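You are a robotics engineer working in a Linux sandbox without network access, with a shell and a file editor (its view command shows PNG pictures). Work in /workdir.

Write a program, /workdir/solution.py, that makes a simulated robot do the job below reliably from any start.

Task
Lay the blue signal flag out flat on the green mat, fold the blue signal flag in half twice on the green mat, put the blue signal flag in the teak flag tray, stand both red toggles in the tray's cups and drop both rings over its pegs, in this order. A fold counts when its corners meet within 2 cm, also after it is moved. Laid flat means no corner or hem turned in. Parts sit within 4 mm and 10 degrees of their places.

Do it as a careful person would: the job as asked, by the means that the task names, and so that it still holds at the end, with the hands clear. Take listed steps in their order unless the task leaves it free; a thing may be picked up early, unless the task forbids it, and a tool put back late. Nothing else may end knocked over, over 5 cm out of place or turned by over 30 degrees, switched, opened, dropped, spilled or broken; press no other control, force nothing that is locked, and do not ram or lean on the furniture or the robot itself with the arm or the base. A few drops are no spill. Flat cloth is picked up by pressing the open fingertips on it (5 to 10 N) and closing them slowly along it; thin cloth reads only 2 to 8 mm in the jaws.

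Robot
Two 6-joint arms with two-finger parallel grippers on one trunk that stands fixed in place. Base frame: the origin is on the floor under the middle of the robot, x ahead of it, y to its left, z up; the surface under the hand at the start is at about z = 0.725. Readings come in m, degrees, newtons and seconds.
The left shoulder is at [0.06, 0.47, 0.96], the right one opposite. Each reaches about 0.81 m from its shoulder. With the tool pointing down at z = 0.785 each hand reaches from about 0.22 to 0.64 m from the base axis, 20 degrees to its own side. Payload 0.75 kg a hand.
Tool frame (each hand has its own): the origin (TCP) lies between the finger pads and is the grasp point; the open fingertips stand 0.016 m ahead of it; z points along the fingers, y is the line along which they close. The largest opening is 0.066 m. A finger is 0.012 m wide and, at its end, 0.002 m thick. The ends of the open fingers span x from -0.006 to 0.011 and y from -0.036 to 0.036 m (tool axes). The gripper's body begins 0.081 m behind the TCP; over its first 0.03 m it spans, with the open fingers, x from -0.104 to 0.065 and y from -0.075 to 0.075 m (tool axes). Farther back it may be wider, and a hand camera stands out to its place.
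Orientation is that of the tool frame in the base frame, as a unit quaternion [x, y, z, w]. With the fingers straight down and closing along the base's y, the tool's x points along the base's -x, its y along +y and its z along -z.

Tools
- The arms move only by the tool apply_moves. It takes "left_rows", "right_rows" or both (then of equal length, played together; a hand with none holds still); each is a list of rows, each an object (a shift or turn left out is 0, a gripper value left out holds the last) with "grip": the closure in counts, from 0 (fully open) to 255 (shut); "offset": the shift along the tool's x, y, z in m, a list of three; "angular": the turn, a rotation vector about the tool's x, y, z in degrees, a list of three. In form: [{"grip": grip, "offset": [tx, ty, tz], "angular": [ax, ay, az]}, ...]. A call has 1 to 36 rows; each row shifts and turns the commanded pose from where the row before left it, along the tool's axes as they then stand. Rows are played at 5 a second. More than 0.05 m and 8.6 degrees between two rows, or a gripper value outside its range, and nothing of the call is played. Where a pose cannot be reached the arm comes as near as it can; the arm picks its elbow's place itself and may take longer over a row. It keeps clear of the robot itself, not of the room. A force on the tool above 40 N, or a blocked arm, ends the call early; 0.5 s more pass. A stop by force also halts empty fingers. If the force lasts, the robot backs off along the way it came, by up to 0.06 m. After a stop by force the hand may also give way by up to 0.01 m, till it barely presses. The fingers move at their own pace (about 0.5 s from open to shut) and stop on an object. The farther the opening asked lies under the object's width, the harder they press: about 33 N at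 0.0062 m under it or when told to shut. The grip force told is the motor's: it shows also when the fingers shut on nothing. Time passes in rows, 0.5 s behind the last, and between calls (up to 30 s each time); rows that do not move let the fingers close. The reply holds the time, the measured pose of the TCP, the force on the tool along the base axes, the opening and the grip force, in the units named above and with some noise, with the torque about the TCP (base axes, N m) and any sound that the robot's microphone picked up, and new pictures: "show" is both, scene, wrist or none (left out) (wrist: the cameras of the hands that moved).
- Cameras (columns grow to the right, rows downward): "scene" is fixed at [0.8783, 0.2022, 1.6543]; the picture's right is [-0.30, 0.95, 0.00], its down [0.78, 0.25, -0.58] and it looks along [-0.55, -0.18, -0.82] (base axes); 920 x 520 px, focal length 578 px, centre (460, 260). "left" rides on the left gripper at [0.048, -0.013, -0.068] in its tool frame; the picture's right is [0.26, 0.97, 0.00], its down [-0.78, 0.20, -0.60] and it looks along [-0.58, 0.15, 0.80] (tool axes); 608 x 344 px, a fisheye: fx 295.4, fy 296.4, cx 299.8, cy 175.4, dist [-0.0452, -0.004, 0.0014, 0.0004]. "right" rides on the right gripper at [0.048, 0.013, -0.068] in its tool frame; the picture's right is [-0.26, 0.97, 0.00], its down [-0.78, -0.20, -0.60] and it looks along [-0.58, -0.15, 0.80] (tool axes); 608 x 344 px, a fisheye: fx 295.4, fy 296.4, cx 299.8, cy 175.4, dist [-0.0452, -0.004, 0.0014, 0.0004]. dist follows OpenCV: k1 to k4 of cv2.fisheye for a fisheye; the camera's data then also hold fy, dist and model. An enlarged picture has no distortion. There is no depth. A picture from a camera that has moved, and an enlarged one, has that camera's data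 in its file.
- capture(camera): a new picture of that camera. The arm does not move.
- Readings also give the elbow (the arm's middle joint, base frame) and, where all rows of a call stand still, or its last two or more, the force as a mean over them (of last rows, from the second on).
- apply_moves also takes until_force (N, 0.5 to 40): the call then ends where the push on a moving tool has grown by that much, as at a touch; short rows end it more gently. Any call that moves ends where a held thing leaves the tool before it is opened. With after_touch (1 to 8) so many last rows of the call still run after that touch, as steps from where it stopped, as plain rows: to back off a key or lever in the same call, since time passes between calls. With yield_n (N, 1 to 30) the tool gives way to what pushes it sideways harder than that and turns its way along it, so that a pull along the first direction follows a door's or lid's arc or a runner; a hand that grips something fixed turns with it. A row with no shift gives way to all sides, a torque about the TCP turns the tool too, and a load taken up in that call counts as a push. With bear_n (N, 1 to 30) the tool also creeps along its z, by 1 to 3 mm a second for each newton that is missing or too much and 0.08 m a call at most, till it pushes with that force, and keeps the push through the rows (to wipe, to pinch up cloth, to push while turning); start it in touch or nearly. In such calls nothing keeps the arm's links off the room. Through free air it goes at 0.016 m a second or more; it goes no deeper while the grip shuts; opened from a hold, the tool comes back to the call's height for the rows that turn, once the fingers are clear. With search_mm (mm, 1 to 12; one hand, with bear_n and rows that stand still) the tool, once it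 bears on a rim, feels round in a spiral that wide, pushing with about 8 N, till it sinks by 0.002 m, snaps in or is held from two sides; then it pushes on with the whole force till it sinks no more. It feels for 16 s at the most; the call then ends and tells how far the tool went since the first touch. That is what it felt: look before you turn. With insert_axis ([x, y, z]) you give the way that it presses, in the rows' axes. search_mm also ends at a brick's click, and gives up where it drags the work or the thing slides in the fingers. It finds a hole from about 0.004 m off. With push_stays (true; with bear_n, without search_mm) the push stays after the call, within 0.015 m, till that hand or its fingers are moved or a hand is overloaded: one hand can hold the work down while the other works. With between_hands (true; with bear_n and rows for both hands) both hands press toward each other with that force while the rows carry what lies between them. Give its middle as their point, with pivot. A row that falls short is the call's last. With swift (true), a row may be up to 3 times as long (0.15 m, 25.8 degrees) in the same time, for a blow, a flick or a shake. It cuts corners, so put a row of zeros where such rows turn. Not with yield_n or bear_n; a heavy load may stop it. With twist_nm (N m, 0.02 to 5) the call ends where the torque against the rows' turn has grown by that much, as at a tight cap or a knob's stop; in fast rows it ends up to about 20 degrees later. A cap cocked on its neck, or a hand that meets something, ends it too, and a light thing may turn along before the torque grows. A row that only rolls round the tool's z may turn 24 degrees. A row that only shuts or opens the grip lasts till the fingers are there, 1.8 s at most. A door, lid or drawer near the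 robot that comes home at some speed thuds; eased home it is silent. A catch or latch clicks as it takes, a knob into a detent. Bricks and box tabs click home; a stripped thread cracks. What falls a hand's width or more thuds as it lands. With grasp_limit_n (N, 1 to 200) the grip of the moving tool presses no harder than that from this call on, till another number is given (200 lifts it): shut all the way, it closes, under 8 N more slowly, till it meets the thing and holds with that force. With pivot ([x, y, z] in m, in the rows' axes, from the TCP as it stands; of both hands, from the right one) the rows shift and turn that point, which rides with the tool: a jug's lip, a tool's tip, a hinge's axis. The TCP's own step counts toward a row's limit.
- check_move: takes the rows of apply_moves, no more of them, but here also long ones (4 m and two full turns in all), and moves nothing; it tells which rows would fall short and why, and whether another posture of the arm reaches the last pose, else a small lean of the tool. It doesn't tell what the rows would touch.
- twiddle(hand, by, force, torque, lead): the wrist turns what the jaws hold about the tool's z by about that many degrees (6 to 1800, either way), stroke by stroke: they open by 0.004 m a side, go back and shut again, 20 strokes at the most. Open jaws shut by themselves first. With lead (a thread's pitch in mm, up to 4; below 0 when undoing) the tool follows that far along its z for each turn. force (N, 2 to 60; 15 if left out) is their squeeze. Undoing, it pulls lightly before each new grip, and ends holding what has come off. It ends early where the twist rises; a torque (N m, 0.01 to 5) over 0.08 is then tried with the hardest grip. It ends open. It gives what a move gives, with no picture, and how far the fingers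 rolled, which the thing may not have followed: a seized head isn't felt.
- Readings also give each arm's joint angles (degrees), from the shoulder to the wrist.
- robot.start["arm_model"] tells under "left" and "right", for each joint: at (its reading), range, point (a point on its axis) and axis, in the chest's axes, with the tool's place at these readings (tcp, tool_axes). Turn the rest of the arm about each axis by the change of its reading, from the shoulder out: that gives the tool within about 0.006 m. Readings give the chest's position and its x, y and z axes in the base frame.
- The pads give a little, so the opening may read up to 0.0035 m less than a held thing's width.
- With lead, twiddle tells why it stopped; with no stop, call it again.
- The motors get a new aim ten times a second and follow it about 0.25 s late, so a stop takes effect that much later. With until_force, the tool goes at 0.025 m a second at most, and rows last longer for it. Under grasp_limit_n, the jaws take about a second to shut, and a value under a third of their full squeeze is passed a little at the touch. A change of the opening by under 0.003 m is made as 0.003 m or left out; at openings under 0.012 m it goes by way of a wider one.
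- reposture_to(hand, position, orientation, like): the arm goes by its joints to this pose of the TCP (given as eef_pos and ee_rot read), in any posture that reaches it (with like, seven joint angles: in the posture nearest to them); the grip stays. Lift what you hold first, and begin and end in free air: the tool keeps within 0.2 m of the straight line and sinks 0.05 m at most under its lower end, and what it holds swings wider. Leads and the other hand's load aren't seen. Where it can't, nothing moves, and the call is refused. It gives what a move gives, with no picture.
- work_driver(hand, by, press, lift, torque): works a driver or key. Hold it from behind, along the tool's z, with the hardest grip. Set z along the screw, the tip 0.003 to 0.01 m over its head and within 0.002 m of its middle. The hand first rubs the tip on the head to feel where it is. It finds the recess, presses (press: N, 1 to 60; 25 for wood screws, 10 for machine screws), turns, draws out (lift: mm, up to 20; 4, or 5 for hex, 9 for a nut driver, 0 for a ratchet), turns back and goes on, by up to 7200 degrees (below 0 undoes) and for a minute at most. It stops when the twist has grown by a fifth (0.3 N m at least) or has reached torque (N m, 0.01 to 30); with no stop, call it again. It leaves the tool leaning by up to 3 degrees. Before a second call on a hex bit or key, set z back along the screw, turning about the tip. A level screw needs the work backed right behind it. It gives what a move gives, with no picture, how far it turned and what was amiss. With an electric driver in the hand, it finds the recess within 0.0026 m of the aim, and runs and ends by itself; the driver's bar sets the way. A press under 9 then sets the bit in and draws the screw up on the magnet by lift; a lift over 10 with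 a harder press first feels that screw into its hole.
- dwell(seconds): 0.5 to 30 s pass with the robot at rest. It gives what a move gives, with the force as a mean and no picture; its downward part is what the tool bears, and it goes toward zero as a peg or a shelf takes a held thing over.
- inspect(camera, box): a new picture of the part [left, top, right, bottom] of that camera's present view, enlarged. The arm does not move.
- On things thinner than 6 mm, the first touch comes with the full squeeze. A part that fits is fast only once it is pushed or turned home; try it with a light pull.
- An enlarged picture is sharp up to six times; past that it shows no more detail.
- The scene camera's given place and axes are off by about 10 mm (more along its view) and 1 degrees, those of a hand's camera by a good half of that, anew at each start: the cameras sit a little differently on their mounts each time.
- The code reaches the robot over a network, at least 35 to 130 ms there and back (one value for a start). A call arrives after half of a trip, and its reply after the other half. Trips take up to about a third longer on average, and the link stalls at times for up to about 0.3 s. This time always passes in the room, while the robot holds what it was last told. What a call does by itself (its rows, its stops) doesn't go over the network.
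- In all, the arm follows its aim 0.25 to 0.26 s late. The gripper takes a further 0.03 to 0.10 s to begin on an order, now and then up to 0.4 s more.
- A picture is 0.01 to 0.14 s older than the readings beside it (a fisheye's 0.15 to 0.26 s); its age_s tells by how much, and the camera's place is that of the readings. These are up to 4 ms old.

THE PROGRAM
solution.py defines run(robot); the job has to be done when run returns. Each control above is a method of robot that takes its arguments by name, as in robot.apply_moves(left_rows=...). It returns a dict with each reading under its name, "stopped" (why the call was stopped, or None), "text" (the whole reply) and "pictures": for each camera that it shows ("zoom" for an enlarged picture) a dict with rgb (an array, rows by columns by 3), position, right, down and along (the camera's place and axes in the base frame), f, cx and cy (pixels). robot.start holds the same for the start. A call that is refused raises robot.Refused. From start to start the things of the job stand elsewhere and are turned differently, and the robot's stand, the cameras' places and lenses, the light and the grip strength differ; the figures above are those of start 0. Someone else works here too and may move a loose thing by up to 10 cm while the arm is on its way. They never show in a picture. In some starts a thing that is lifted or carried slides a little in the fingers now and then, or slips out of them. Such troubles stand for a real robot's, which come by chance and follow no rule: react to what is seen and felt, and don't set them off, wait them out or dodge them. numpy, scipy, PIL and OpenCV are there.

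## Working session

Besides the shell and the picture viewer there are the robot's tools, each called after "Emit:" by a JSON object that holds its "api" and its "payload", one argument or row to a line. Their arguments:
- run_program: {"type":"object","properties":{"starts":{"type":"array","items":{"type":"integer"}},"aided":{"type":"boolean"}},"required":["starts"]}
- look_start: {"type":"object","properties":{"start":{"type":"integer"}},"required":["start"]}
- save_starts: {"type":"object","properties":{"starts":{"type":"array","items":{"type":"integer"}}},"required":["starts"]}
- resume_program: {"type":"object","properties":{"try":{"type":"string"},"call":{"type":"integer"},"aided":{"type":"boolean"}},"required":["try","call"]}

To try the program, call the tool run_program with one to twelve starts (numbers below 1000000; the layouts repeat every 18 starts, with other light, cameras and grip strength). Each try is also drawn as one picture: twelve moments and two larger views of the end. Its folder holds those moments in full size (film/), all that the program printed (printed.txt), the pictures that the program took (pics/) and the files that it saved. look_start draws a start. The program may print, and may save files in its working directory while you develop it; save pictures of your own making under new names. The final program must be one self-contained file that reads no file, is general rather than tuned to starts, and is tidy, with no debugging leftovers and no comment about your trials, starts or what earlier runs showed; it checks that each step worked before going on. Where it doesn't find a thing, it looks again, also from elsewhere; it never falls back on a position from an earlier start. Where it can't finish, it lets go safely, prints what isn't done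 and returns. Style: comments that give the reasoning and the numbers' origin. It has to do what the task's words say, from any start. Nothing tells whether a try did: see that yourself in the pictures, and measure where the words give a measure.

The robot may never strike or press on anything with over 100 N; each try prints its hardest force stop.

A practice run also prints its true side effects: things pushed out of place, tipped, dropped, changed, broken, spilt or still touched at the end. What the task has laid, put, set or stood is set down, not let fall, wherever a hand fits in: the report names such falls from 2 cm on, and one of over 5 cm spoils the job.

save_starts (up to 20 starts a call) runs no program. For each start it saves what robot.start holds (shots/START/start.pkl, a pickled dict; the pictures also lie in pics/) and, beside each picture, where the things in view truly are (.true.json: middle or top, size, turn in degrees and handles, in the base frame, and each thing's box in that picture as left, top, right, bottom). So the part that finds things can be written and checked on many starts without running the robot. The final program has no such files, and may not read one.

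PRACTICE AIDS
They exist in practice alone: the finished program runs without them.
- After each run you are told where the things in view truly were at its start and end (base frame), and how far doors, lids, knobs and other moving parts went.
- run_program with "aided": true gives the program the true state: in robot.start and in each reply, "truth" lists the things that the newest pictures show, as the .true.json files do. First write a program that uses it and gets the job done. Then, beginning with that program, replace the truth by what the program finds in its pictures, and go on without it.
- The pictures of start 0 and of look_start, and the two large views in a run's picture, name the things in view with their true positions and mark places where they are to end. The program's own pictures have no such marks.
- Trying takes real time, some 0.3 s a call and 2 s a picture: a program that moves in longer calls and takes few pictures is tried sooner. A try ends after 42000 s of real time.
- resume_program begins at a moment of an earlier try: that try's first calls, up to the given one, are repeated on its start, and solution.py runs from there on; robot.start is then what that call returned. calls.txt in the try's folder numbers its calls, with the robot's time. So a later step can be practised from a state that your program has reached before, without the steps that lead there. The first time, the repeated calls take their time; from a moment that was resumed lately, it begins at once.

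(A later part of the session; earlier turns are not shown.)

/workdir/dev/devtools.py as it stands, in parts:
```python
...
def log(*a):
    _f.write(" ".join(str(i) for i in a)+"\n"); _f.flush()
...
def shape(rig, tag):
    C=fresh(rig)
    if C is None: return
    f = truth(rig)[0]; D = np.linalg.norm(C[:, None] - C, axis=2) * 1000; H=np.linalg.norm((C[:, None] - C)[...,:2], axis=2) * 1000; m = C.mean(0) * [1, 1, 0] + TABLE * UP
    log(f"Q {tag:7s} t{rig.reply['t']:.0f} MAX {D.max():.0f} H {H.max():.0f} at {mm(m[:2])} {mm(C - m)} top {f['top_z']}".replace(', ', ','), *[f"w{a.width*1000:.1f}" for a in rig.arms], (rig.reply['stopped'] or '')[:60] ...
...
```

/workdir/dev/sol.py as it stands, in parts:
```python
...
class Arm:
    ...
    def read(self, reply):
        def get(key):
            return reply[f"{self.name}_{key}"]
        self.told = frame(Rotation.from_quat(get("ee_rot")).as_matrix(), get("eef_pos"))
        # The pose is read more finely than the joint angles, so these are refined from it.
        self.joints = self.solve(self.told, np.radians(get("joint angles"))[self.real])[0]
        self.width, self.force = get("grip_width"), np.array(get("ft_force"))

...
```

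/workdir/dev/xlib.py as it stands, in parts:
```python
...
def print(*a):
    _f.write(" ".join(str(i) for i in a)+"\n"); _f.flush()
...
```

View /workdir/dev/m.png

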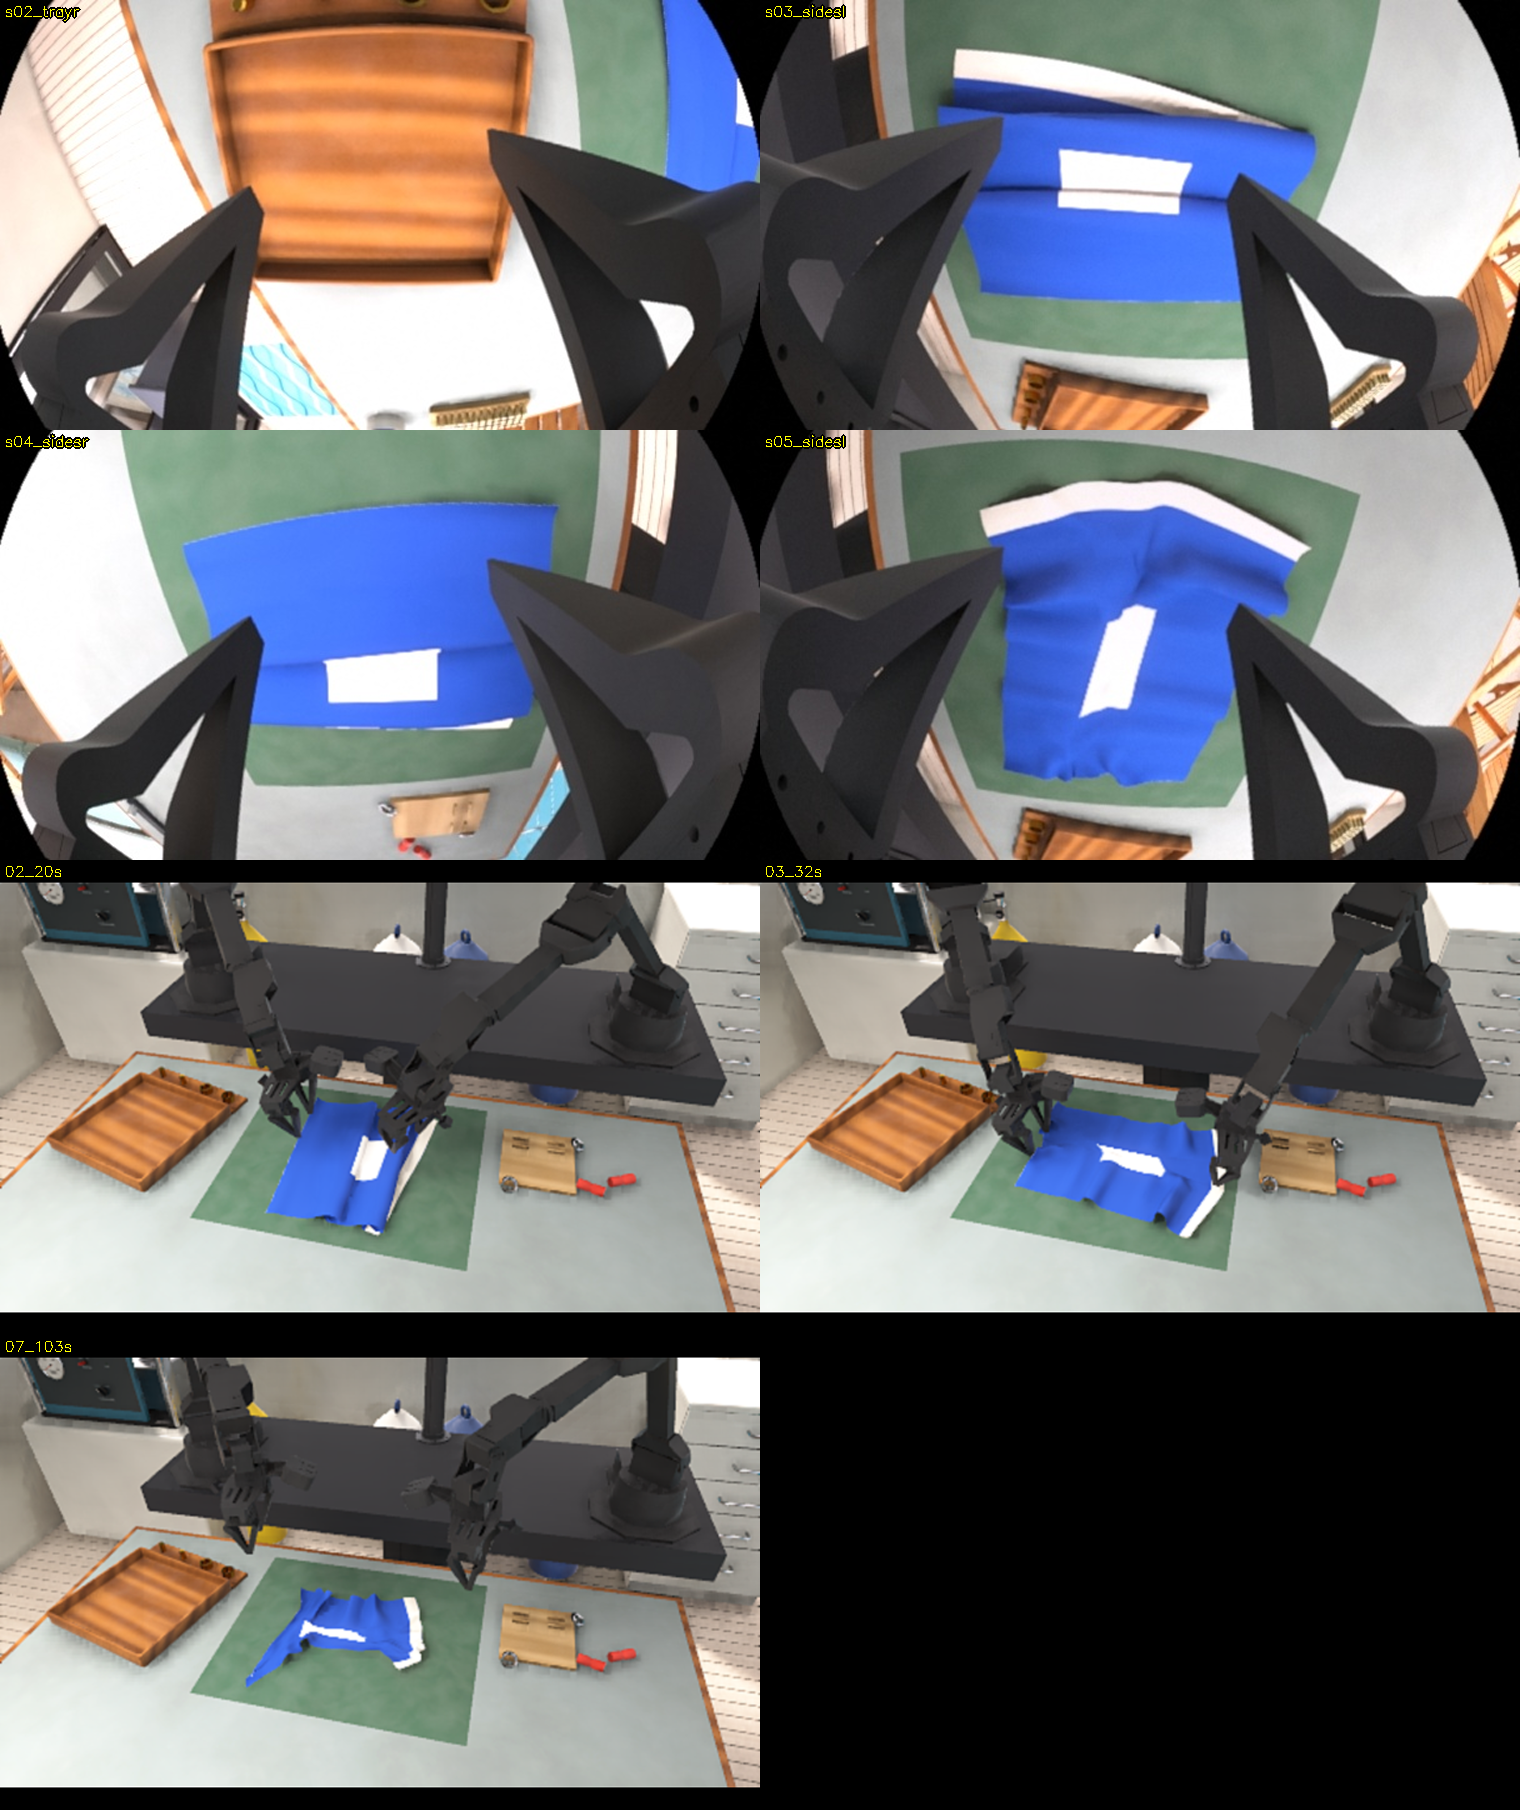

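```bash
cd /workdir; python3 - <<'E'
import cv2,numpy as np
a=cv2.imread('runs/054_start249/film/03_32s.png'); print(a.shape)
h,w=a.shape[:2]
c=a[int(h*.42):int(h*.9),int(w*.27):int(w*.72)]
b=cv2.imread('runs/054_start249/film/04_50s.png')[int(h*.42):int(h*.9),int(w*.27):int(w*.72)]
cv2.imwrite('dev/m.png',cv2.resize(np.vstack([c,b]),None,fx=2.5,fy=2.5,interpolation=cv2.INTER_CUBIC))
E
for d in runs/054_start*; do grep -h -m2 '^S flat' $d/log.txt | tail -1| cut -c1-150; done; grep -h -m2 '^S flat' runs/047_start249/log.txt;  grep -h -m4 '  aim' runs/047_start249/log.txt
```

```text
(400, 640, 3)
S flat=True t34 C [[321,158,0],[321,-216,11],[621,-213,0],[620,151,11]] d03 299 d12 300 MAX 477 open 1.0 top 0.742 
S flat=False t34 C [[277,215,0],[274,-150,11],[573,-156,0],[573,209,11]] d03 296 d12 299 MAX 475 open 0.99 top 0.743 
S flat=True t31 C [[264,157,0],[265,-216,11],[564,-214,0],[563,150,13]] d03 299 d12 299 MAX 477 open 1.0 top 0.741 
S flat=True t38 C [[278,154,0],[281,-211,17],[579,-216,0],[576,153,11]] d03 298 d12 299 MAX 477 open 0.99 top 0.742 
S flat=True t39 C [[271,210,0],[274,-152,11],[574,-157,0],[570,216,12]] d03 299 d12 300 MAX 476 open 1.0 top 0.741 
S flat=True t34 C [[276,214,0],[278,-152,14],[577,-156,0],[575,213,13]] d03 299 d12 299 MAX 477 open 0.99 top 0.739 
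S flat=True t35 C [[278,152,0],[279,-217,10],[579,-215,0],[576,147,13]] d03 298 d12 300 MAX 475 open 0.99 top 0.742 
S flat=True t32 C [[279,219,0],[283,-151,16],[580,-152,0],[574,204,12]] d03 296 d12 297 MAX 478 open 0.98 top 0.747 
S flat=True t33 C [[276,267,0],[272,-102,13],[570,-106,0],[572,254,12]] d03 297 d12 298 MAX 475 open 0.98 top 0.742 
S flat=True t35 C [[321,123,0],[316,-246,11],[615,-256,0],[620,119,11]] d03 299 d12 299 MAX 480 open 1.0 top 0.737 
S flat=False t36 C [[306,124,0],[292,-193,13],[526,-206,0],[569,124,11]] d03 263 d12 235 MAX 421 open 0.73 top 0.755 
S flat=True t33 C [[269,154,0],[273,-213,15],[572,-213,0],[569,151,12]] d03 300 d12 299 MAX 476 open 1.0 top 0.742 
S flat=False t40 C [[282,86,0],[273,-168,11],[573,-160,0],[577,35,2]] d03 299 d12 300 MAX 381 open 0.63 top 0.755 
S flat=True t55 C [[277,164,0],[281,-206,16],[580,-203,0],[575,160,11]] d03 298 d12 299 MAX 476 open 1.0 top 0.742 
   aim l[-5.4 -6.6  2.2] r[-5.2  7.   3.2]
   aim l[-1.5 -0.8  2. ] r[-1.7 -0.3  3.1]
   aim l[2.7 0.4 0.4] r[-1.  -1.6  1.5]
   aim2 r [ 3.8 -0.9  0.6] -0.1 vs truth y 1 yaw -0.1
```

View /workdir/dev/m.png

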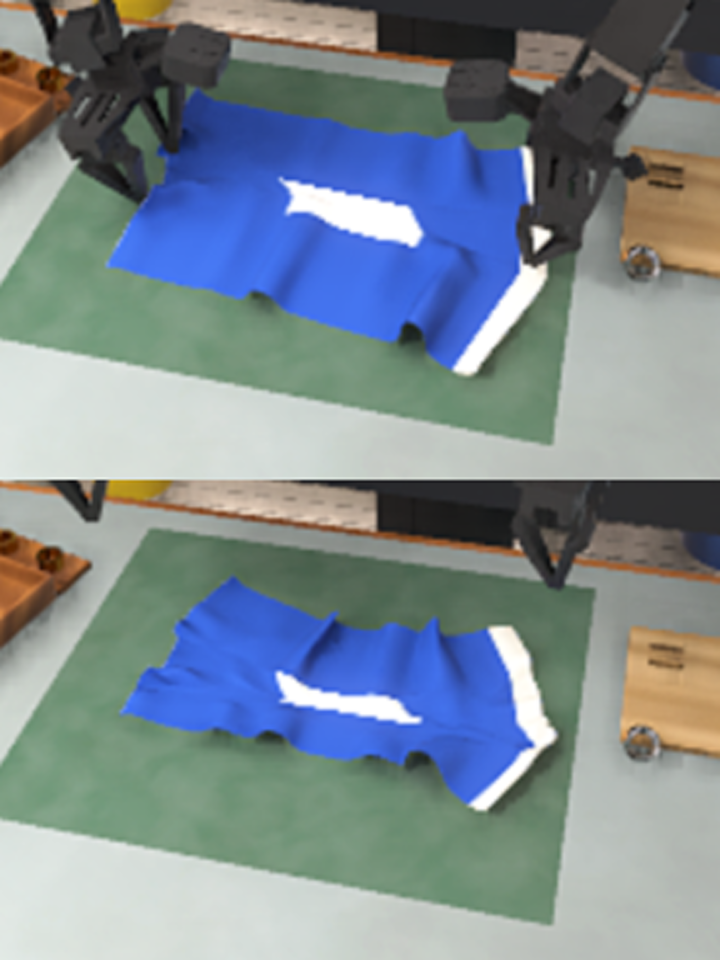

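```bash
cd /workdir; cat > /tmp/b.py <<'E'
import re,glob,sys,json
import numpy as np
for run in sys.argv[1:]:
  for d in sorted(glob.glob(f'runs/{run}_start*')):
    L=open(d+'/log.txt').read().split('\n')
    i=[k for k,l in enumerate(L) if l.startswith('P FOLD1')]
    if not i: continue
    L=L[:i[0]+1]
    last=lambda p:[l for l in L if l.startswith(p)][-1]
    num=lambda s:[float(x) for x in re.findall(r'-?\d+\.?\d*',s)]
    try:
        print(d[5:],'outer',last('   V outer')[11:].replace(', ',','),'exact',last('   V exact')[11:].replace(', ',','),last('   short')[9:].replace(', ',','),'|',re.sub(r' w\S+','',last('PINCH')[6:]).replace(', ',','),'|',re.findall(r'\[(-?\d+), (-?\d+)\]',last('P FOLD1'))[0:3:2])
    except Exception as e: print(d,e)
E
python3 /tmp/b.py 045 046 047 054 | cut -c1-230
```

```text
runs/045_start216 list index out of range
runs/045_start217 list index out of range
runs/045_start218 list index out of range
runs/045_start219 list index out of range
runs/045_start220 list index out of range
runs/045_start221 list index out of range
runs/045_start222 list index out of range
runs/045_start223 list index out of range
runs/045_start224 list index out of range
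runs/045_start228 list index out of range
runs/045_start230 list index out of range
runs/045_start232 list index out of range
runs/046_start216 list index out of range
runs/046_start217 list index out of range
runs/046_start218 list index out of range
runs/046_start219 list index out of range
runs/046_start220 list index out of range
runs/046_start221 list index out of range
runs/046_start222 list index out of range
runs/046_start223 list index out of range
runs/046_start224 list index out of range
runs/046_start228 list index out of range
047_start235 outer [-1,1] [-2,1] [1,2] [4,0] exact [0,-1] [0,1] [3,-1] [-2,5] [3,10,2,7] [11,2] True | l d [119,119] r d [126,113] | [('-7', '5'), ('-5', '0')]
047_start236 outer [-2,-2] [-2,1] [4,0] [4,1] exact [0,-2] [1,0] [4,1] [0,6] [9,18,-1,3] [17,1] True | l d [125,118] r d [127,111] | [('4', '3'), ('0', '1')]
047_start237 outer [-1,0] [-1,2] [0,1] [7,0] exact [-1,-1] [0,2] [2,0] [0,6] [-1,12,2,19] [13,11] True | l d [129,117] r d [129,115] | [('0', '4'), ('-1', '3')]
047_start239 outer [0,0] [-2,3] [-1,2] [6,-1] exact [0,0] [-1,2] [1,0] [-2,4] [2,11,1,15] [11,8] True | l d [127,117] r d [125,116] | [('2', '8'), ('3', '1')]
047_start241 outer [1,0] [-5,3] [0,-3] [6,-2] exact [0,1] [-3,2] [0,-2] [5,5] [3,17,0,21] [15,15] True | l d [128,115] r d [123,117] | [('9', '4'), ('-1', '3')]
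047_start243 outer [0,0] [-1,2] [2,0] [6,0] exact [2,-1] [0,1] [2,1] [-4,6] [2,16,0,10] [16,5] True | l d [126,118] r d [126,117] | [('-2', '8'), ('-4', '2')]
047_start244 outer [1,0] [-4,3] [-1,1] [7,0] exact [1,-1] [-2,2] [0,-1] [2,4] [1,7,0,7] [7,1] True | l d [123,118] r d [115,107] | [('0', '1'), ('-14', '7')]
047_start245 outer [-1,1] [-3,3] [-1,1] [6,-2] exact [-1,0] [-1,3] [0,-1] [2,2] [1,13,5,6] [14,1] True | l d [130,117] r d [125,111] | [('2', '5'), ('-7', '4')]
047_start246 outer [-2,-2] [-1,0] [0,2] [5,1] exact [-3,-2] [0,0] [2,0] [-3,6] [4,8,2,13] [8,6] True | l d [124,117] r d [130,114] | [('4', '6'), ('-1', '3')]
047_start248 outer [-3,-1] [-1,1] [1,3] [4,0] exact [-1,-2] [1,0] [3,0] [-2,5] [0,13,1,6] [13,2] True | l d [124,114] r d [122,111] | [('-2', '2'), ('-3', '2')]
047_start249 outer [0,1] [-4,4] [-2,1] [8,-2] exact [0,1] [-2,2] [-1,-1] [1,4] [0,11,1,18] [10,10] True | l d [132,115] r d [122,117] | [('5', '4'), ('-4', '4')]
047_start251 outer [1,1] [-4,4] [-2,0] [9,-2] exact [1,1] [-2,3] [0,-1] [1,4] [-1,6,1,18] [6,10] True | l d [130,117] r d [126,117] | [('3', '4'), ('-1', '4')]
054_start235 outer [-1,-1] [-1,1] [1,2] [5,-1] exact [-1,-2] [0,1] [2,0] [-1,5] [1,6,0,17] [6,10] True | l d [126,119] r d [128,117] | [('-1', '6'), ('-3', '3')]
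054_start236 outer [-1,-1] [-1,1] [4,1] [5,2] exact [1,0] [1,0] [3,2] [-3,6] [9,12,-1,6] [11,2] True | l d [124,124] r d [126,115] | [('-4', '7'), ('-3', '0')]
054_start237 outer [0,-1] [-1,2] [2,3] [7,-1] exact [-1,-1] [1,1] [4,0] [1,6] [0,7,0,17] [7,9] True | l d [124,118] r d [127,112] | [('3', '4'), ('-6', '2')]
054_start239 outer [1,1] [-4,3] [-1,2] [7,-1] exact [1,1] [-2,1] [0,-1] [0,5] [3,15,1,11] [14,3] True | l d [128,116] r d [126,117] | [('2', '7'), ('2', '3')]
054_start241 outer [2,1] [-5,3] [0,-2] [9,-2] exact [2,1] [-3,2] [-1,-1] [2,3] [0,18,-3,5] [17,0] True | l d [129,117] r d [122,118] | [('-3', '5'), ('-2', '1')]
054_start243 outer [0,-1] [-2,2] [2,1] [7,-1] exact [1,-1] [0,1] [1,0] [-3,5] [1,15,-1,10] [14,3] True | l d [128,117] r d [125,113] | [('-2', '1'), ('-2', '1')]
054_start244 outer [0,0] [-4,3] [-1,1] [9,-1] exact [0,-1] [-3,3] [0,-1] [1,5] [-1,12,0,18] [12,10] True | l d [130,116] r d [123,116] | [('4', '4'), ('-3', '3')]
054_start245 outer [0,1] [-5,3] [-3,0] [6,-2] exact [0,0] [-3,2] [-1,-2] [15,3] [5,10,3,24] [10,17] True | l d [133,111] r d [125,123] | [('20', '-1'), ('4', '5')]
054_start246 outer [-2,-1] [-2,2] [2,3] [5,0] exact [-3,-3] [0,1] [3,0] [18,6] [3,12,0,21] [12,12] True | l d [131,105] r d [129,114] | [('29', '-4'), ('-2', '9')]
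054_start248 outer [-3,-1] [0,0] [2,3] [3,0] exact [-1,-2] [2,0] [3,1] [-3,5] [1,10,1,6] [11,1] True | l d [125,120] r d [126,113] | [('5', '3'), ('-4', '6')]
054_start251 outer [1,1] [-6,5] [-2,1] [8,-2] exact [1,1] [-3,3] [0,-1] [0,4] [-1,14,-1,16] [13,9] True | l d [129,117] r d [122,120] | [('5', '3'), ('-5', '2')]
```

```bash
cd /workdir; ls runs | sed 's/_start.*//' | uniq -c | tr '\n' ' '; echo; ls -lt --time-style=+%d_%H:%M dev/*.py | awk '{print $6,$7,$5}' | head -60 | tr '\n' ';'; echo; for r in 02{0..9} 03{0..9} 04{0..6}; do d=$(ls -d runs/${r}_start* 2>/dev/null| head -1); [ -n "$d" ] && echo "$r $(stat -c %y $d/log.txt 2>/dev/null | cut -c9-16) $(grep -h -E 'FOLD2' runs/${r}_start*/log.txt | grep -o 'MAX [0-9]*' | cut -c5- | tr '\n' ' ')"; done
```

```text
      1 002       4 003       6 004       1 005      12 006      12 007       3 008      12 009      12 010      12 011      12 012      12 013      12 014      12 015      12 016      12 017       1 018       1 019      12 020      12 021       1 022       1 023       1 024       1 025       1 026      12 027      12 029      12 030      12 031      12 032      12 033      12 034      12 035      12 036      12 037      12 038      12 039      12 040       4 041       3 042       4 043      12 044      12 045      12 046      12 047       1 048       1 049       1 050       1 051      12 052      12 053      12 054 
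29_23:00 dev/sol.py 99567;29_23:00 dev/dry9.py 2695;29_22:58 dev/e_flag.py 340;29_21:32 dev/e_ab.py 6486;29_21:32 dev/dry10.py 475;29_20:41 dev/e_pinch.py 978;29_20:37 dev/e_lift.py 801;29_19:19 dev/full.py 17;29_19:19 dev/devtools.py 8668;29_18:10 dev/dry8.py 1400;29_18:10 dev/g2.py 6112;29_17:03 dev/g1.py 5763;29_16:12 dev/dry7.py 1241;29_16:12 dev/f1.py 609;29_15:36 dev/p3.py 881;29_15:25 dev/tp.py 1019;29_15:19 dev/p2.py 1443;29_15:05 dev/p1.py 2643;29_14:29 dev/dry6.py 1135;29_14:29 dev/z2.py 5939;29_13:48 dev/z1.py 3576;29_13:48 dev/zcommon.py 3824;29_13:47 dev/chain.py 1914;29_13:11 dev/y10.py 9011;29_12:44 dev/y9.py 6289;29_12:25 dev/y8.py 5111;29_11:34 dev/y7.py 9939;29_11:05 dev/y6.py 8490;29_11:05 dev/ycommon.py 2729;29_10:11 dev/y5.py 7616;29_10:09 dev/y4_old.py 8545;29_09:23 dev/y4.py 8545;29_08:18 dev/lint.py 1222;29_08:06 dev/y3.py 10677;29_07:25 dev/y2.py 10533;29_07:19 dev/t_cal.py 1608;29_07:12 dev/t_side.py 1018;29_06:29 dev/y1.py 811;29_06:27 dev/t_hair.py 1146;29_06:27 dev/t_corner.py 1079;29_06:26 dev/t_tray.py 1608;29_06:26 dev/build.py 527;29_06:23 dev/meas.py 2518;29_05:36 dev/xc3.py 4714;29_05:36 dev/x18.py 180;29_05:07 dev/x17.py 3244;29_04:34 dev/x16.py 5673;29_04:29 dev/xc2.py 3731;29_03:46 dev/x15.py 9278;29_03:46 dev/xcommon.py 8301;29_02:59 dev/x14.py 5506;29_02:00 dev/x13.py 6247;29_00:29 dev/x12.py 5335;28_23:54 dev/x11.py 4753;28_23:03 dev/x10.py 6514;28_23:03 dev/fake.py 2167;28_22:58 dev/an12.py 1916;28_22:04 dev/x9.py 3900;28_21:41 dev/x8.py 5220;28_20:41 dev/x7.py 5748;
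020 29 04:12 312 85 44 41 52 37 207 62 55 47 444 92 
021 29 05:00 45 31 43 208 122 68 
022 29 05:19 59 
023 29 05:26 
024 29 05:29 
025 29 05:34 
026 29 05:41 22 
027 29 06:55 166 154 
029 29 07:26 23 47 177 
030 29 08:32 310 52 34 15 
031 29 09:49 36 50 131 38 35 41 39 37 176 
032 29 10:51 47 120 140 37 155 36 33 104 56 37 31 
033 29 11:18 65 32 114 63 327 221 48 36 270 337 
034 29 11:55 69 62 87 176 28 188 155 
035 29 12:41 53 136 50 33 33 74 47 57 50 26 114 149 
036 29 13:02 159 134 125 127 28 38 135 30 152 45 147 35 
037 29 13:35 53 30 31 55 23 30 31 48 17 28 18 
038 29 14:19 43 49 161 58 120 44 111 45 46 75 99 197 
039 29 14:59 46 63 28 20 21 38 27 23 62 
040 29 15:09 
041 29 15:18 
042 29 15:22 
043 29 15:52 
044 29 16:34 83 43 52 24 30 86 39 64 33 50 130 84 
045 29 17:49 39 151 21 127 43 229 17 60 123 26 182 117 
046 29 18:36 29 96 33 24 35 67 28 65 18 46 
```

```bash
cd /workdir; cat dev/g1.py | cut -c1-220; cat dev/f1.py; for d in runs/045_start*; do echo "== $d"; grep -h -E '^VAR|^Q ' $d/log.txt | cut -c1-130; done | head -120
```

```text
ORDER=[216,217,218,219,220,221,222,223,224,228,230,232]
S1={'old':[(87,123,22),(170,65,18),(203,42,14),(221,25,10),(228,14,6)],'fast':[(115,112,22),(196,52,16),(222,25,9),(228,14,6)]}
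S2={'fast':[(0,185,30),(115,130,20),(205,58,4),(240,22,-8),(275,8,-22)],
    'comb':[(0,185,30),(50,152,27),(100,138,23),(150,122,18),(197,92,11),(240,58,4),(275,22,-8),(300,8,-22)],
    'both':[(0,185,30),(110,142,22),(185,108,14),(245,58,4),(277,22,-8),(300,8,-22)]}
def snap2(rig, tag, c):
    if 'sv' not in DEV: DEV['sv'] = rig.look(rig.scene)
    dbg('keep', rig, tag, rig.close_up(rig.scene, DEV['sv'], [[c[0] + x, c[1] + y, TABLE + z] for x in (-0.1, 0.1) for y in (-0.18, 0.18) for z in (0, 0.2)]))

def second_fold(rig, mat, left, right):
    arm, other = (rig.right, rig.left) if mat.place[1] < 0.02 else (rig.left, rig.right)
    opening, force, yaw = 0.065, 10.0, bearing(left - right) - 90
    spot = (left + right) / 2 - TUNE['back'] * heading(yaw) + TUNE['ybias'] * LEFT
    lean = first_good(range(0, 30, 2), lambda lean: arm.stretch(tips_at(spot + [0, 0, 0.05], attitude(yaw, lean))) < REACH - 0.005)
    aim = goal = tips_at(spot, attitude(yaw, lean))
    rig.travel({other: resting_place(other), arm: shifted(goal, UP * 0.05)}, 0.07, jaws={arm: opening})
    for attempt in range(3):
        press(rig, {arm: aim}, force, {arm: opening}, 0.012)
        miss = (tips_of(arm.pose) - spot) * [1, 1, 0]
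        dbg('aim2', rig, arm, goal)
        if abs(miss[1]) < 0.002 or attempt == 2:
            break
        aim = shifted(aim, -0.6 * miss)
        let_up(rig, [arm])
    pinch(rig, {arm: goal}, force, opening)
    taken, end, turned = arm.pose, -0.05 if arm is rig.left else -0.14, -arm.side * 180
    log('   lean', lean); shape(rig, 'pinched'); dbg('wrist', rig, 'shut', arm)

    def hand(xy, height, yaw, tilt, lean=0.0):
        def pose(give):
            return tips_at(at(xy, TABLE + height), tilted(attitude(yaw, lean), -LEFT, tilt - arm.side * give))
        return pose(first_good(range(0, 50, 2), lambda give: arm.stretch(pose(give)) < REACH - 0.01))

    x = min(mat.place[0] - 0.03, 0.40); sw = TUNE['swing2']; y0 = tips_of(taken)[1]
    rows = [hand([x, end + (sw[-1][0] - way) / 1000], height / 1000, turned, tilt) for way, height, tilt in sw]
    rig.run({arm: [arm.joints]}, push={arm: -UP})
    if has_cloth([arm]):
        rig.move({arm: [hand(tips_of(taken), height, yaw, 0, share * lean)
                        for height, share in ((0.02, 1), (0.09, 1), (0.15, 0.5), (0.2, 0))]}, 0.08, rest=2)
        dbg('shape', rig, 'hang'); snap2(rig, 'hang', tips_of(taken))
    if has_cloth([arm]):
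        rig.move({arm: [hand([x, y0 + arm.side * 0.06], 0.2, turned * u, 0) for u in (0.33, 0.67, 1)]}, 0.1)
        rig.move({arm: [shifted(rows[0], UP * 0.01), rows[0]]}, 0.1, rest=4); shape(rig, 'ready')
    if not has_cloth([arm]):
        release(rig, {arm: shifted(arm.pose, UP * 0.01)})
        return None
    swing(rig, {arm: rows[1:-1]})
    release(rig, {arm: rows[-1]})
    dbg('shape', rig, 'FOLD2')
    return np.array([x + 0.01, end + 0.07, TABLE])

def view_tips(rig, arm, tag, u, z=0.0):
    K = at(fresh(rig).mean(0), TABLE + z); other = rig.left if arm is rig.right else rig.right
    v = rig.peer({arm: tips_at(K + UP * 0.06 - u * 0.005, attitude(bearing(-u), 15)), other: resting_place(other)}, 0.05, jaws={arm: JAW})[arm]
    dbg('keep', rig, tag, v, rig.close_up(arm, v, [K + [x, y, 0] for x in (-0.05, 0.05) for y in (-0.05, 0.05)]))

def squeeze(rig, arm, u, pull, z=0.0, force=9.0):
    C = fresh(rig) * [1, 1, 0] + (TABLE + z) * UP; t = np.cross(UP, u)
    pairs_ = [(np.linalg.norm(C[i] - C[j]), i, j) for i in range(4) for j in range(i) if abs((C[i] - C[j]) @ t) > 1.1 * abs((C[i] - C[j]) @ u)]
    if not pairs_ or max(pairs_)[0] < 0.010: log('   nothing to squeeze'); return False
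    d, i, j = max(pairs_); e = unit(C[i] - C[j]); e *= np.sign(e @ t)
    opening = min(JAW, d + 0.006); yaw = bearing(e) + 90; lean = 15
    mid = (C[i] + C[j]) / 2 - 0.009 * u
    R = attitude(yaw, lean); goal = tips_at(at(mid - 0.0085 * R[:, 0], TABLE + z), R)
    log('   squeeze', i, j, mm(d), 'yaw', round(yaw), 'pull', pull)
    rig.move({arm: shifted(goal, UP * 0.035)}, 0.15, jaws={arm: opening})
    press(rig, {arm: goal}, force, {arm: opening}, 0.008); aim(rig, {arm: goal})
    stroke(rig, {arm: goal}, force, {arm: [[opening]]}); dbg('wrist', rig, 'down', arm); shape(rig, 'down')
    start = tips_of(arm.pose); n = 3 if opening > 0.03 else 2
    for s in np.arange(1, n + 1) / n:
        width = opening + s * (0.003 - opening)
        if pull:
            tips = at(start + u * pull * s, tips_of(arm.pose)[2])
            if rig.move({arm: tips_at(tips, R)}, 0.03, push={arm: force * (0.4 * u - UP)}, jaws={arm: width})['stopped']:
                arm.push = np.zeros(3); bear(rig, [arm], force)
        stroke(rig, {arm: goal}, force, {arm: [[width]]})
    shape(rig, 'shut'); dbg('wrist', rig, 'sqshut', arm)
    rig.run({arm: [arm.joints] * 2}, push={arm: -UP}, jaws={arm: 0.012})
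    rig.move({arm: [shifted(arm.pose, UP * h) for h in (0.004, 0.008, 0.035)]}, 0.1)
    return True

@guarded
def run(robot):
    rig,mat=begin(robot); keeper=TrayKeeper(rig); k=ORDER.index(START)
    b=['fast','comb','both'][k%3]; back=[0.045,0.058][k//3%2]; log('mode',b,back)
    TUNE.update(bias=(0.001,0.006),swing1=S1['fast'],swing2=S2[b],ybias=-0.002,back=back)
    middle=fold_flag(rig,mat,keeper)
    u=heading(135)
    for n in range(2):
        view_tips(rig,rig.left,'tips',u)
        if np.ptp(fresh(rig),axis=0).max()>0.09 or not squeeze(rig,rig.left,u,[0.03,0][(k//6+n)%2]): break
        shape(rig,f'SQ{n}')
    else: view_tips(rig,rig.left,'tips',u)
    stow_flag(rig,keeper,middle); log('STOWED',rig.reply['t'])
S1={'old':[(87,123,22),(170,65,18),(203,42,14),(221,25,10),(228,14,6)],'fast':[(115,112,22),(196,52,16),(222,25,9),(228,14,6)]}
S2={'fast':[(0,185,30),(115,130,20),(205,58,4),(240,22,-8)],'faster':[(0,185,30),(130,122,20),(225,48,2),(250,20,-10)]}
@guarded
def run(robot):
    rig,mat=begin(robot); keeper=TrayKeeper(rig); k=ORDER.index(START)
    a=['old','fast'][k%2]; b=['faster','faster','fast'][k%3]; log('mode',a,b)
    TUNE.update(bias=(0.003,0.007),swing1=S1[a],swing2=S2[b],ybias=-0.0035,delta=-1.5)
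    middle=fold_flag(rig,mat,keeper)
    stow_flag(rig,keeper,middle); log('STOWED',rig.reply['t'])
== runs/045_start216
Q pinched t88 MAX 318 H 318 at [451,-3] [[3,161,2],[-3,-157,0],[3,-156,0],[-3,153,12]] top 0.769 w65.5 w3.8 
Q hang    t93 MAX 38 H 38 at [458,1] [[7,1,36],[-19,0,41],[7,-20,54],[4,18,54]] top 0.944 w65.5 w3.2 
Q ready   t103 MAX 39 H 38 at [331,164] [[-4,8,25],[18,-3,32],[-7,16,47],[-6,-22,40]] top 0.922 w65.5 w2.1 
Q FOLD2   t108 MAX 39 H 39 at [323,-4] [[-4,14,0],[9,9,2],[-14,-1,0],[8,-23,0]] top 0.787 w65.5 w14.7 
Q down    t121 MAX 38 H 38 at [323,-4] [[-4,14,0],[9,10,0],[-14,0,0],[8,-22,0]] top 0.787 w30.8 w14.7 
Q shut    t128 MAX 40 H 40 at [295,26] [[-5,14,0],[0,7,0],[-1,5,0],[7,-24,0]] top 0.788 w2.4 w14.7 
Q SQ0     t131 MAX 39 H 39 at [294,27] [[-5,14,0],[3,8,1],[-5,2,2],[7,-23,0]] top 0.787 w11.5 w14.7 
Q seen    t137 MAX 39 H 39 at [294,27] [[-5,14,0],[3,8,1],[-5,2,2],[7,-23,0]] top 0.787 w66.1 w66.1 
Q scooped t148 MAX 40 H 40 at [298,9] [[-5,12,0],[3,8,1],[-8,5,1],[10,-26,0]] top 0.782 w66.1 w2.1 
Q in      t154 MAX 27 H 27 at [374,-402] [[-11,-1,6],[15,7,6],[1,1,9],[-3,-6,6]] top 0.796 w66.1 w2.1 
Q seen    t159 MAX 27 H 27 at [374,-402] [[-11,-1,6],[15,7,7],[1,1,9],[-3,-6,6]] top 0.79 w66.1 w66.1 
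== runs/045_start217
Q pinched t75 MAX 307 H 307 at [453,-6] [[-3,155,3],[4,-150,0],[2,-152,0],[-4,146,17]] top 0.763 w66.1 w3.1 
Q hang    t80 MAX 64 H 64 at [453,-10] [[1,11,36],[-8,5,53],[-1,-40,61],[9,23,63]] top 0.938 w66.1 w2.0 
Q ready   t90 MAX 160 H 143 at [385,169] [[11,-22,1],[78,5,0],[-62,39,72],[-27,-23,42]] top 0.94 w66.1 w1.7 
Q FOLD2   t101 MAX 151 H 151 at [366,-10] [[35,25,0],[72,13,0],[-73,-31,0],[-33,-6,0]] top 0.775 w66.1 w14.8 
Q seen    t112 MAX 151 H 151 at [366,-10] [[35,25,0],[72,13,0],[-73,-31,0],[-33,-6,0]] top 0.775 w66.1 w65.5 
Q scooped t123 MAX 144 H 144 at [366,-24] [[32,20,1],[70,14,0],[-69,-25,0],[-33,-8,0]] top 0.771 w66.1 w1.7 
Q in      t129 MAX 160 H 160 at [477,-361] [[53,46,6],[60,33,9],[-76,-48,20],[-36,-32,7]] top 0.775 w66.1 w1.7 
Q seen    t134 MAX 160 H 160 at [477,-361] [[52,46,6],[60,33,9],[-76,-48,20],[-35,-32,7]] top 0.775 w66.1 w65.8 
== runs/045_start218
Q pinched t75 MAX 283 H 283 at [477,20] [[6,141,3],[-7,-142,0],[0,-137,0],[0,138,15]] top 0.761 w3.0 w66.0 
Q hang    t80 MAX 63 H 63 at [476,26] [[-1,15,54],[-6,-7,52],[13,-34,71],[-5,26,62]] top 0.942 w2.7 w66.0 
Q ready   t89 MAX 95 H 92 at [320,247] [[-5,-17,43],[0,-2,42],[-16,51,66],[20,-34,43]] top 0.923 w2.7 w66.0 
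Q FOLD2   t94 MAX 21 H 21 at [312,93] [[1,2,0],[8,8,0],[-9,-6,0],[1,-3,0]] top 0.749 w15.2 w66.0 
Q down    t105 MAX 21 H 21 at [311,94] [[1,1,0],[8,8,0],[-9,-6,0],[1,-4,0]] top 0.749 w27.2 w66.0 
Q shut    t109 MAX 4 H 4 at [283,124] [[0,1,0],[0,0,0],[-1,1,0],[2,-2,0]] top 0.753 w3.2 w66.0 
Q SQ0     t112 MAX 5 H 5 at [282,124] [[0,1,0],[2,2,0],[-2,0,0],[1,-3,0]] top 0.753 w11.5 w66.0 
Q seen    t118 MAX 5 H 5 at [282,124] [[0,1,0],[2,2,0],[-2,0,0],[1,-3,0]] top 0.753 w66.0 w66.0 
Q scooped t128 MAX 11 H 8 at [280,112] [[-2,1,0],[1,1,0],[1,4,8],[0,-5,0]] top 0.761 w66.0 w2.2 
Q in      t136 MAX 18 H 17 at [370,-378] [[-6,-3,6],[3,3,6],[5,8,11],[-3,-7,6]] top 0.777 w66.0 w2.2 
Q seen    t141 MAX 21 H 20 at [370,-377] [[-5,-4,6],[2,2,6],[5,10,14],[-3,-8,6]] top 0.768 w66.0 w65.8 
== runs/045_start219
Q pinched t70 MAX 315 H 315 at [444,-14] [[8,157,3],[3,-147,0],[-12,-157,0],[2,147,11]] top 0.762 w66.0 w2.5 
Q hang    t74 MAX 63 H 63 at [431,-11] [[2,-4,28],[-15,-3,35],[7,-28,45],[7,35,52]] top 0.946 w66.0 w1.9 
Q ready   t84 MAX 117 H 109 at [372,120] [[40,-27,2],[49,20,0],[-41,40,32],[-47,-32,41]] top 0.923 w66.0 w1.9 
Q FOLD2   t93 MAX 127 H 127 at [368,15] [[46,47,0],[50,9,56],[-54,-11,1],[-42,-45,0]] top 0.798 w66.0 w14.9 
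Q seen    t104 MAX 127 H 127 at [368,15] [[46,47,0],[50,8,56],[-54,-11,1],[-42,-45,0]] top 0.798 w66.0 w65.4 
Q scooped t115 MAX 120 H 120 at [369,5] [[47,39,0],[43,8,50],[-49,-6,1],[-41,-41,0]] top 0.775 w66.0 w1.9 
Q in      t121 MAX 113 H 113 at [400,-376] [[55,32,6],[38,4,30],[-47,-16,6],[-44,-21,6]] top 0.767 w66.0 w1.9 
Q seen    t126 MAX 113 H 113 at [400,-372] [[54,31,6],[41,4,32],[-49,-15,6],[-45,-21,6]] top 0.767 w66.0 w66.0 
== runs/045_start220
Q pinched t81 MAX 309 H 309 at [447,-13] [[0,156,3],[8,-154,0],[3,-154,0],[-12,152,11]] top 0.758 w66.0 w3.5 
Q hang    t86 MAX 46 H 44 at [449,-16] [[1,6,33],[5,1,46],[12,-20,54],[-17,14,39]] top 0.946 w66.0 w2.0 
Q ready   t97 MAX 66 H 60 at [321,147] [[2,-11,29],[-4,-4,42],[-20,29,62],[23,-13,35]] top 0.933 w66.0 w1.8 
Q FOLD2   t104 MAX 43 H 43 at [318,-4] [[-3,14,0],[-8,8,1],[-16,-6,1],[26,-16,0]] top 0.764 w66.0 w14.7 
Q down    t117 MAX 41 H 41 at [320,-4] [[-3,13,0],[-8,6,5],[-15,-5,0],[25,-15,0]] top 0.764 w29.5 w14.7 
Q shut    t122 MAX 38 H 38 at [293,25] [[-9,4,0],[-9,3,1],[-9,3,0],[26,-12,0]] top 0.765 w3.0 w14.7 
Q SQ0     t125 MAX 39 H 39 at [293,27] [[-6,7,0],[-8,3,0],[-11,2,4],[25,-13,0]] top 0.764 w12.0 w14.7 
Q seen    t131 MAX 39 H 39 at [293,27] [[-6,7,0],[-8,3,0],[-11,2,4],[25,-13,0]] top 0.764 w66.0 w66.0 
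Q scooped t143 MAX 42 H 42 at [288,15] [[-7,8,0],[-9,2,0],[-12,3,4],[27,-12,0]] top 0.762 w66.0 w2.7 
Q in      t149 MAX 43 H 43 at [332,-404] [[-6,9,6],[-11,-2,9],[-13,-5,10],[30,-4,6]] top 0.77 w66.0 w2.5 
Q seen    t154 MAX 43 H 43 at [332,-404] [[-6,9,6],[-11,-2,8],[-13,-3,10],[30,-4,6]] top 0.771 w66.0 w65.5 
== runs/045_start221
Q pinched t83 MAX 303 H 303 at [459,-7] [[-5,152,3],[5,-145,0],[5,-151,0],[-5,143,18]] top 0.765 w65.9 w2.1 
Q hang    t88 MAX 129 H 112 at [415,-7] [[-15,38,1],[-51,-1,0],[52,-46,63],[16,10,35]] top 0.931 w65.9 w2.1 
Q ready   t98 MAX 127 H 119 at [370,137] [[-12,-61,3],[44,12,0],[-17,58,47],[-17,-10,24]] top 0.921 w65.9 w1.9 
Q FOLD2   t104 MAX 229 H 229 at [351,6] [[-11,-2,0],[103,70,0],[-92,-50,0],[1,-19,2]] top 0.768 w65.9 w14.7 
Q seen    t115 MAX 229 H 229 at [351,6] [[-11,-2,0],[103,70,0],[-92,-50,0],[1,-19,2]] top 0.768 w65.9 w65.9 
Q scooped t127 MAX 227 H 223 at [351,0] [[-13,3,0],[101,73,0],[-82,-55,40],[-7,-21,0]] top 0.768 w65.9 w1.9 
Q in      t133 MAX 281 H 281 at [357,-365] [[32,128,33],[-9,84,31],[-25,-147,39],[2,-65,6]] top 0.784 w65.9 w1.9 
Q seen    t138 MAX 287 H 287 at [357,-367] [[33,130,33],[-9,86,32],[-26,-151,27],[3,-63,6]] top 0.784 w65.9 w65.7 
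Q scooped t149 MAX 286 H 286 at [368,-368] [[31,130,33],[-11,85,32],[-24,-151,27],[3,-63,6]] top 0.784 w65.9 w0.0 
Q seen    t154 MAX 286 H 286 at [368,-368] [[31,130,33],[-11,85,32],[-24,-151,27],[3,-63,6]] top 0.784 w65.9 w65.7 
Q scooped t169 MAX 254 H 253 at [373,-375] [[28,124,31],[-13,72,14],[-17,-126,48],[1,-70,6]] top 0.781 w65.9 w1.7 
Q in      t172 MAX 262 H 261 at [373,-379] [[29,127,25],[-19,69,6],[-9,-131,50],[0,-66,6]] top 0.777 w65.9 w1.7 
Q seen    t177 MAX 280 H 280 at [372,-384] [[30,132,24],[-18,76,6],[-14,-146,26],[1,-62,6]] top 0.776 w65.9 w65.9 
Q scooped t188 MAX 245 H 244 at [373,-385] [[25,118,22],[-19,68,6],[-6,-124,42],[-1,-62,6]] top 0.773 w65.9 w1.9 
Q in      t191 MAX 260 H 260 at [372,-407] [[24,128,28],[-26,68,6],[-1,-131,39],[4,-65,6]] top 0.773 w65.9 w1.9 
Q seen    t196 MAX 264 H 263 at [371,-408] [[25,129,28],[-26,69,6],[-3,-133,19],[4,-64,6]] top 0.772 w65.9 w65.9 
== runs/045_start222
Q pinched t79 MAX 308 H 308 at [454,-19] [[-4,156,3],[9,-152,0],[7,-152,1],[-12,148,15]] top 0.763 w66.1 w3.4 
Q hang    t84 MAX 55 H 53 at [460,-34] [[1,7,37],[-10,3,49],[8,-31,63],[1,22,52]] top 0.941 w66.1 w1.9 
Q ready   t94 MAX 38 H 35 at [325,153] [[-3,-4,26],[8,2,35],[-9,17,51],[4,-15,34]] top 0.928 w66.1 w1.9 
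Q FOLD2   t103 MAX 17 H 16 at [324,3] [[1,7,0],[3,0,2],[-9,-6,2],[6,0,0]] top 0.77 w66.1 w15.6 
Q down    t117 MAX 16 H 16 at [323,5] [[1,7,0],[3,0,1],[-9,-6,0],[6,0,0]] top 0.77 w22.0 w15.6 
Q shut    t120 MAX 8 H 8 at [322,3] [[-3,2,0],[2,-2,0],[-2,1,0],[4,-2,0]] top 0.772 w3.4 w15.6 
Q SQ0     t122 MAX 13 H 12 at [320,8] [[1,7,1],[1,-3,1],[-7,-2,4],[6,-1,0]] top 0.772 w11.8 w15.6 
Q down    t130 MAX 10 H 10 at [324,7] [[1,6,0],[0,-3,2],[-5,-1,3],[5,-1,0]] top 0.772 w19.0 w15.6 
Q shut    t134 MAX 10 H 10 at [297,35] [[-5,5,0],[3,-2,2],[3,0,3],[-1,-2,0]] top 0.774 w3.0 w15.6 
Q SQ1     t137 MAX 12 H 10 at [298,36] [[-3,5,0],[3,-3,6],[-2,-2,6],[2,-1,0]] top 0.773 w12.2 w15.6 
Q seen    t144 MAX 12 H 10 at [298,36] [[-3,5,0],[3,-3,6],[-2,-2,6],[2,-1,0]] top 0.773 w65.7 w66.1 
Q scooped t156 MAX 10 H 10 at [309,32] [[-4,5,1],[2,-3,4],[2,1,6],[-1,-3,0]] top 0.765 w65.7 w2.3 
Q in      t162 MAX 14 H 13 at [373,-401] [[-6,6,7],[3,-5,10],[3,1,11],[-1,-2,6]] top 0.775 w65.7 w2.3 
Q seen    t168 MAX 13 H 13 at [373,-402] [[-6,5,7],[3,-4,9],[3,1,11],[-1,-2,6]] top 0.772 w65.7 w66.1 
== runs/045_start223
Q pinched t74 MAX 301 H 301 at [457,25] [[1,150,2],[7,-143,0],[-1,-150,0],[-7,142,12]] top 0.758 w2.4 w65.6 
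Q hang    t78 MAX 81 H 80 at [453,22] [[-2,16,38],[6,11,58],[6,-53,66],[-9,26,55]] top 0.946 w2.0 w65.6 
Q ready   t88 MAX 114 H 103 at [367,234] [[18,-33,1],[47,-9,4],[-45,38,53],[-20,5,40]] top 0.927 w2.0 w65.6 
Q FOLD2   t99 MAX 60 H 59 at [365,95] [[13,-23,0],[33,9,0],[-26,7,10],[-21,8,0]] top 0.756 w14.8 w65.6 
Q down    t110 MAX 59 H 59 at [363,98] [[15,-25,0],[35,7,0],[-24,7,1],[-24,9,0]] top 0.755 w43.2 w65.6 
Q shut    t115 MAX 51 H 42 at [367,104] [[16,-13,0],[20,-7,0],[-21,3,30],[-15,17,0]] top 0.757 w2.8 w65.6 
Q SQ0     t118 MAX 53 H 45 at [363,107] [[16,-16,1],[22,-3,0],[-22,5,29],[-17,15,2]] top 0.757 w12.0 w65.6 
Q down    t126 MAX 51 H 45 at [363,109] [[16,-18,0],[23,-5,0],[-20,8,25],[-18,13,1]] top 0.755 w20.6 w65.6 
Q shut    t130 MAX 51 H 41 at [336,136] [[14,-13,0],[15,-11,0],[-19,6,33],[-12,18,0]] top 0.759 w2.8 w65.6 
Q SQ1     t133 MAX 53 H 42 at [332,138] [[15,-15,0],[20,-4,0],[-21,5,33],[-16,14,0]] top 0.76 w12.2 w65.6 
Q seen    t140 MAX 54 H 42 at [332,138] [[15,-15,0],[20,-4,0],[-21,5,34],[-16,14,0]] top 0.76 w66.0 w65.6 
Q scooped t151 MAX 53 H 48 at [330,126] [[16,-18,0],[20,-9,0],[-20,14,21],[-16,12,0]] top 0.753 w66.0 w2.4 
Q in      t158 MAX 56 H 49 at [407,-418] [[16,20,6],[20,3,11],[-21,-12,33],[-17,-10,8]] top 0.779 w66.0 w2.4 
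Q seen    t172 MAX 57 H 50 at [402,-416] [[16,20,6],[21,3,12],[-21,-13,34],[-16,-8,8]] top 0.765 w66.0 w66.0 
== runs/045_start224
Q pinched t98 MAX 296 H 296 at [461,-23] [[-2,150,3],[-9,-147,0],[3,-144,0],[9,140,19]] top 0.752 w66.0 w3.5 
Q hang    t102 MAX 60 H 53 at [461,-6] [[-5,6,56],[-11,-3,30],[11,-28,42],[6,25,69]] top 0.935 w66.0 w3.0 
Q ready   t112 MAX 64 H 64 at [325,164] [[4,-4,58],[11,-7,35],[-17,36,56],[3,-25,61]] top 0.928 w66.0 w2.0 
Q FOLD2   t119 MAX 123 H 123 at [355,-13] [[-5,8,0],[-13,32,0],[-31,26,0],[49,-67,1]] top 0.754 w66.0 w15.2 
Q seen    t130 MAX 123 H 123 at [355,-13] [[-5,8,0],[-13,32,0],[-31,26,0],[49,-67,1]] top 0.754 w66.0 w65.5 
Q scooped t142 MAX 128 H 128 at [345,-29] [[-7,4,0],[-19,32,0],[-34,26,0],[58,-62,0]] top 0.764 w66.0 w2.5 
Q in      t148 MAX 51 H 51 at [417,-383] [[-2,-11,6],[2,17,6],[-10,21,6],[9,-26,6]] top 0.775 w66.0 w2.5 
Q seen    t153 MAX 51 H 51 at [417,-383] [[-2,-11,6],[2,17,6],[-10,21,6],[9,-26,6]] top 0.767 w66.0 w66.0 
== runs/045_start228
Q pinched t77 MAX 305 H 305 at [451,78] [[-3,156,2],[6,-149,0],[2,-150,0],[-4,142,12]] top 0.753 w2.0 w65.8 
Q hang    t82 MAX 54 H 53 at [444,76] [[1,7,32],[-2,0,49],[3,-30,55],[-2,23,47]] top 0.947 w2.0 w65.8 
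Q ready   t91 MAX 56 H 54 at [328,222] [[-2,-5,21],[2,2,41],[-4,29,50],[4,-25,36]] top 0.935 w2.2 w65.8 
Q FOLD2   t97 MAX 26 H 26 at [331,111] [[9,12,0],[-7,-7,0],[-4,-7,1],[2,3,0]] top 0.758 w15.2 w65.8 
Q down    t108 MAX 26 H 26 at [329,112] [[9,13,0],[-7,-8,0],[-4,-7,0],[3,2,0]] top 0.758 w31.8 w65.8 
Q shut    t112 MAX 4 H 4 at [332,116] [[1,3,0],[-2,-1,0],[0,-2,0],[0,-1,0]] top 0.757 w2.0 w65.8 
Q SQ0     t114 MAX 14 H 14 at [330,116] [[5,8,0],[-3,-3,0],[-1,-4,1],[-1,-3,0]] top 0.757 w11.6 w65.8 
Q down    t122 MAX 15 H 15 at [329,116] [[6,9,1],[-3,-3,0],[-1,-3,0],[-1,-2,0]] top 0.757 w19.8 w65.8 
Q shut    t128 MAX 2 H 2 at [306,148] [[1,1,0],[-2,0,0],[1,0,0],[1,0,0]] top 0.758 w2.8 w65.8 
```

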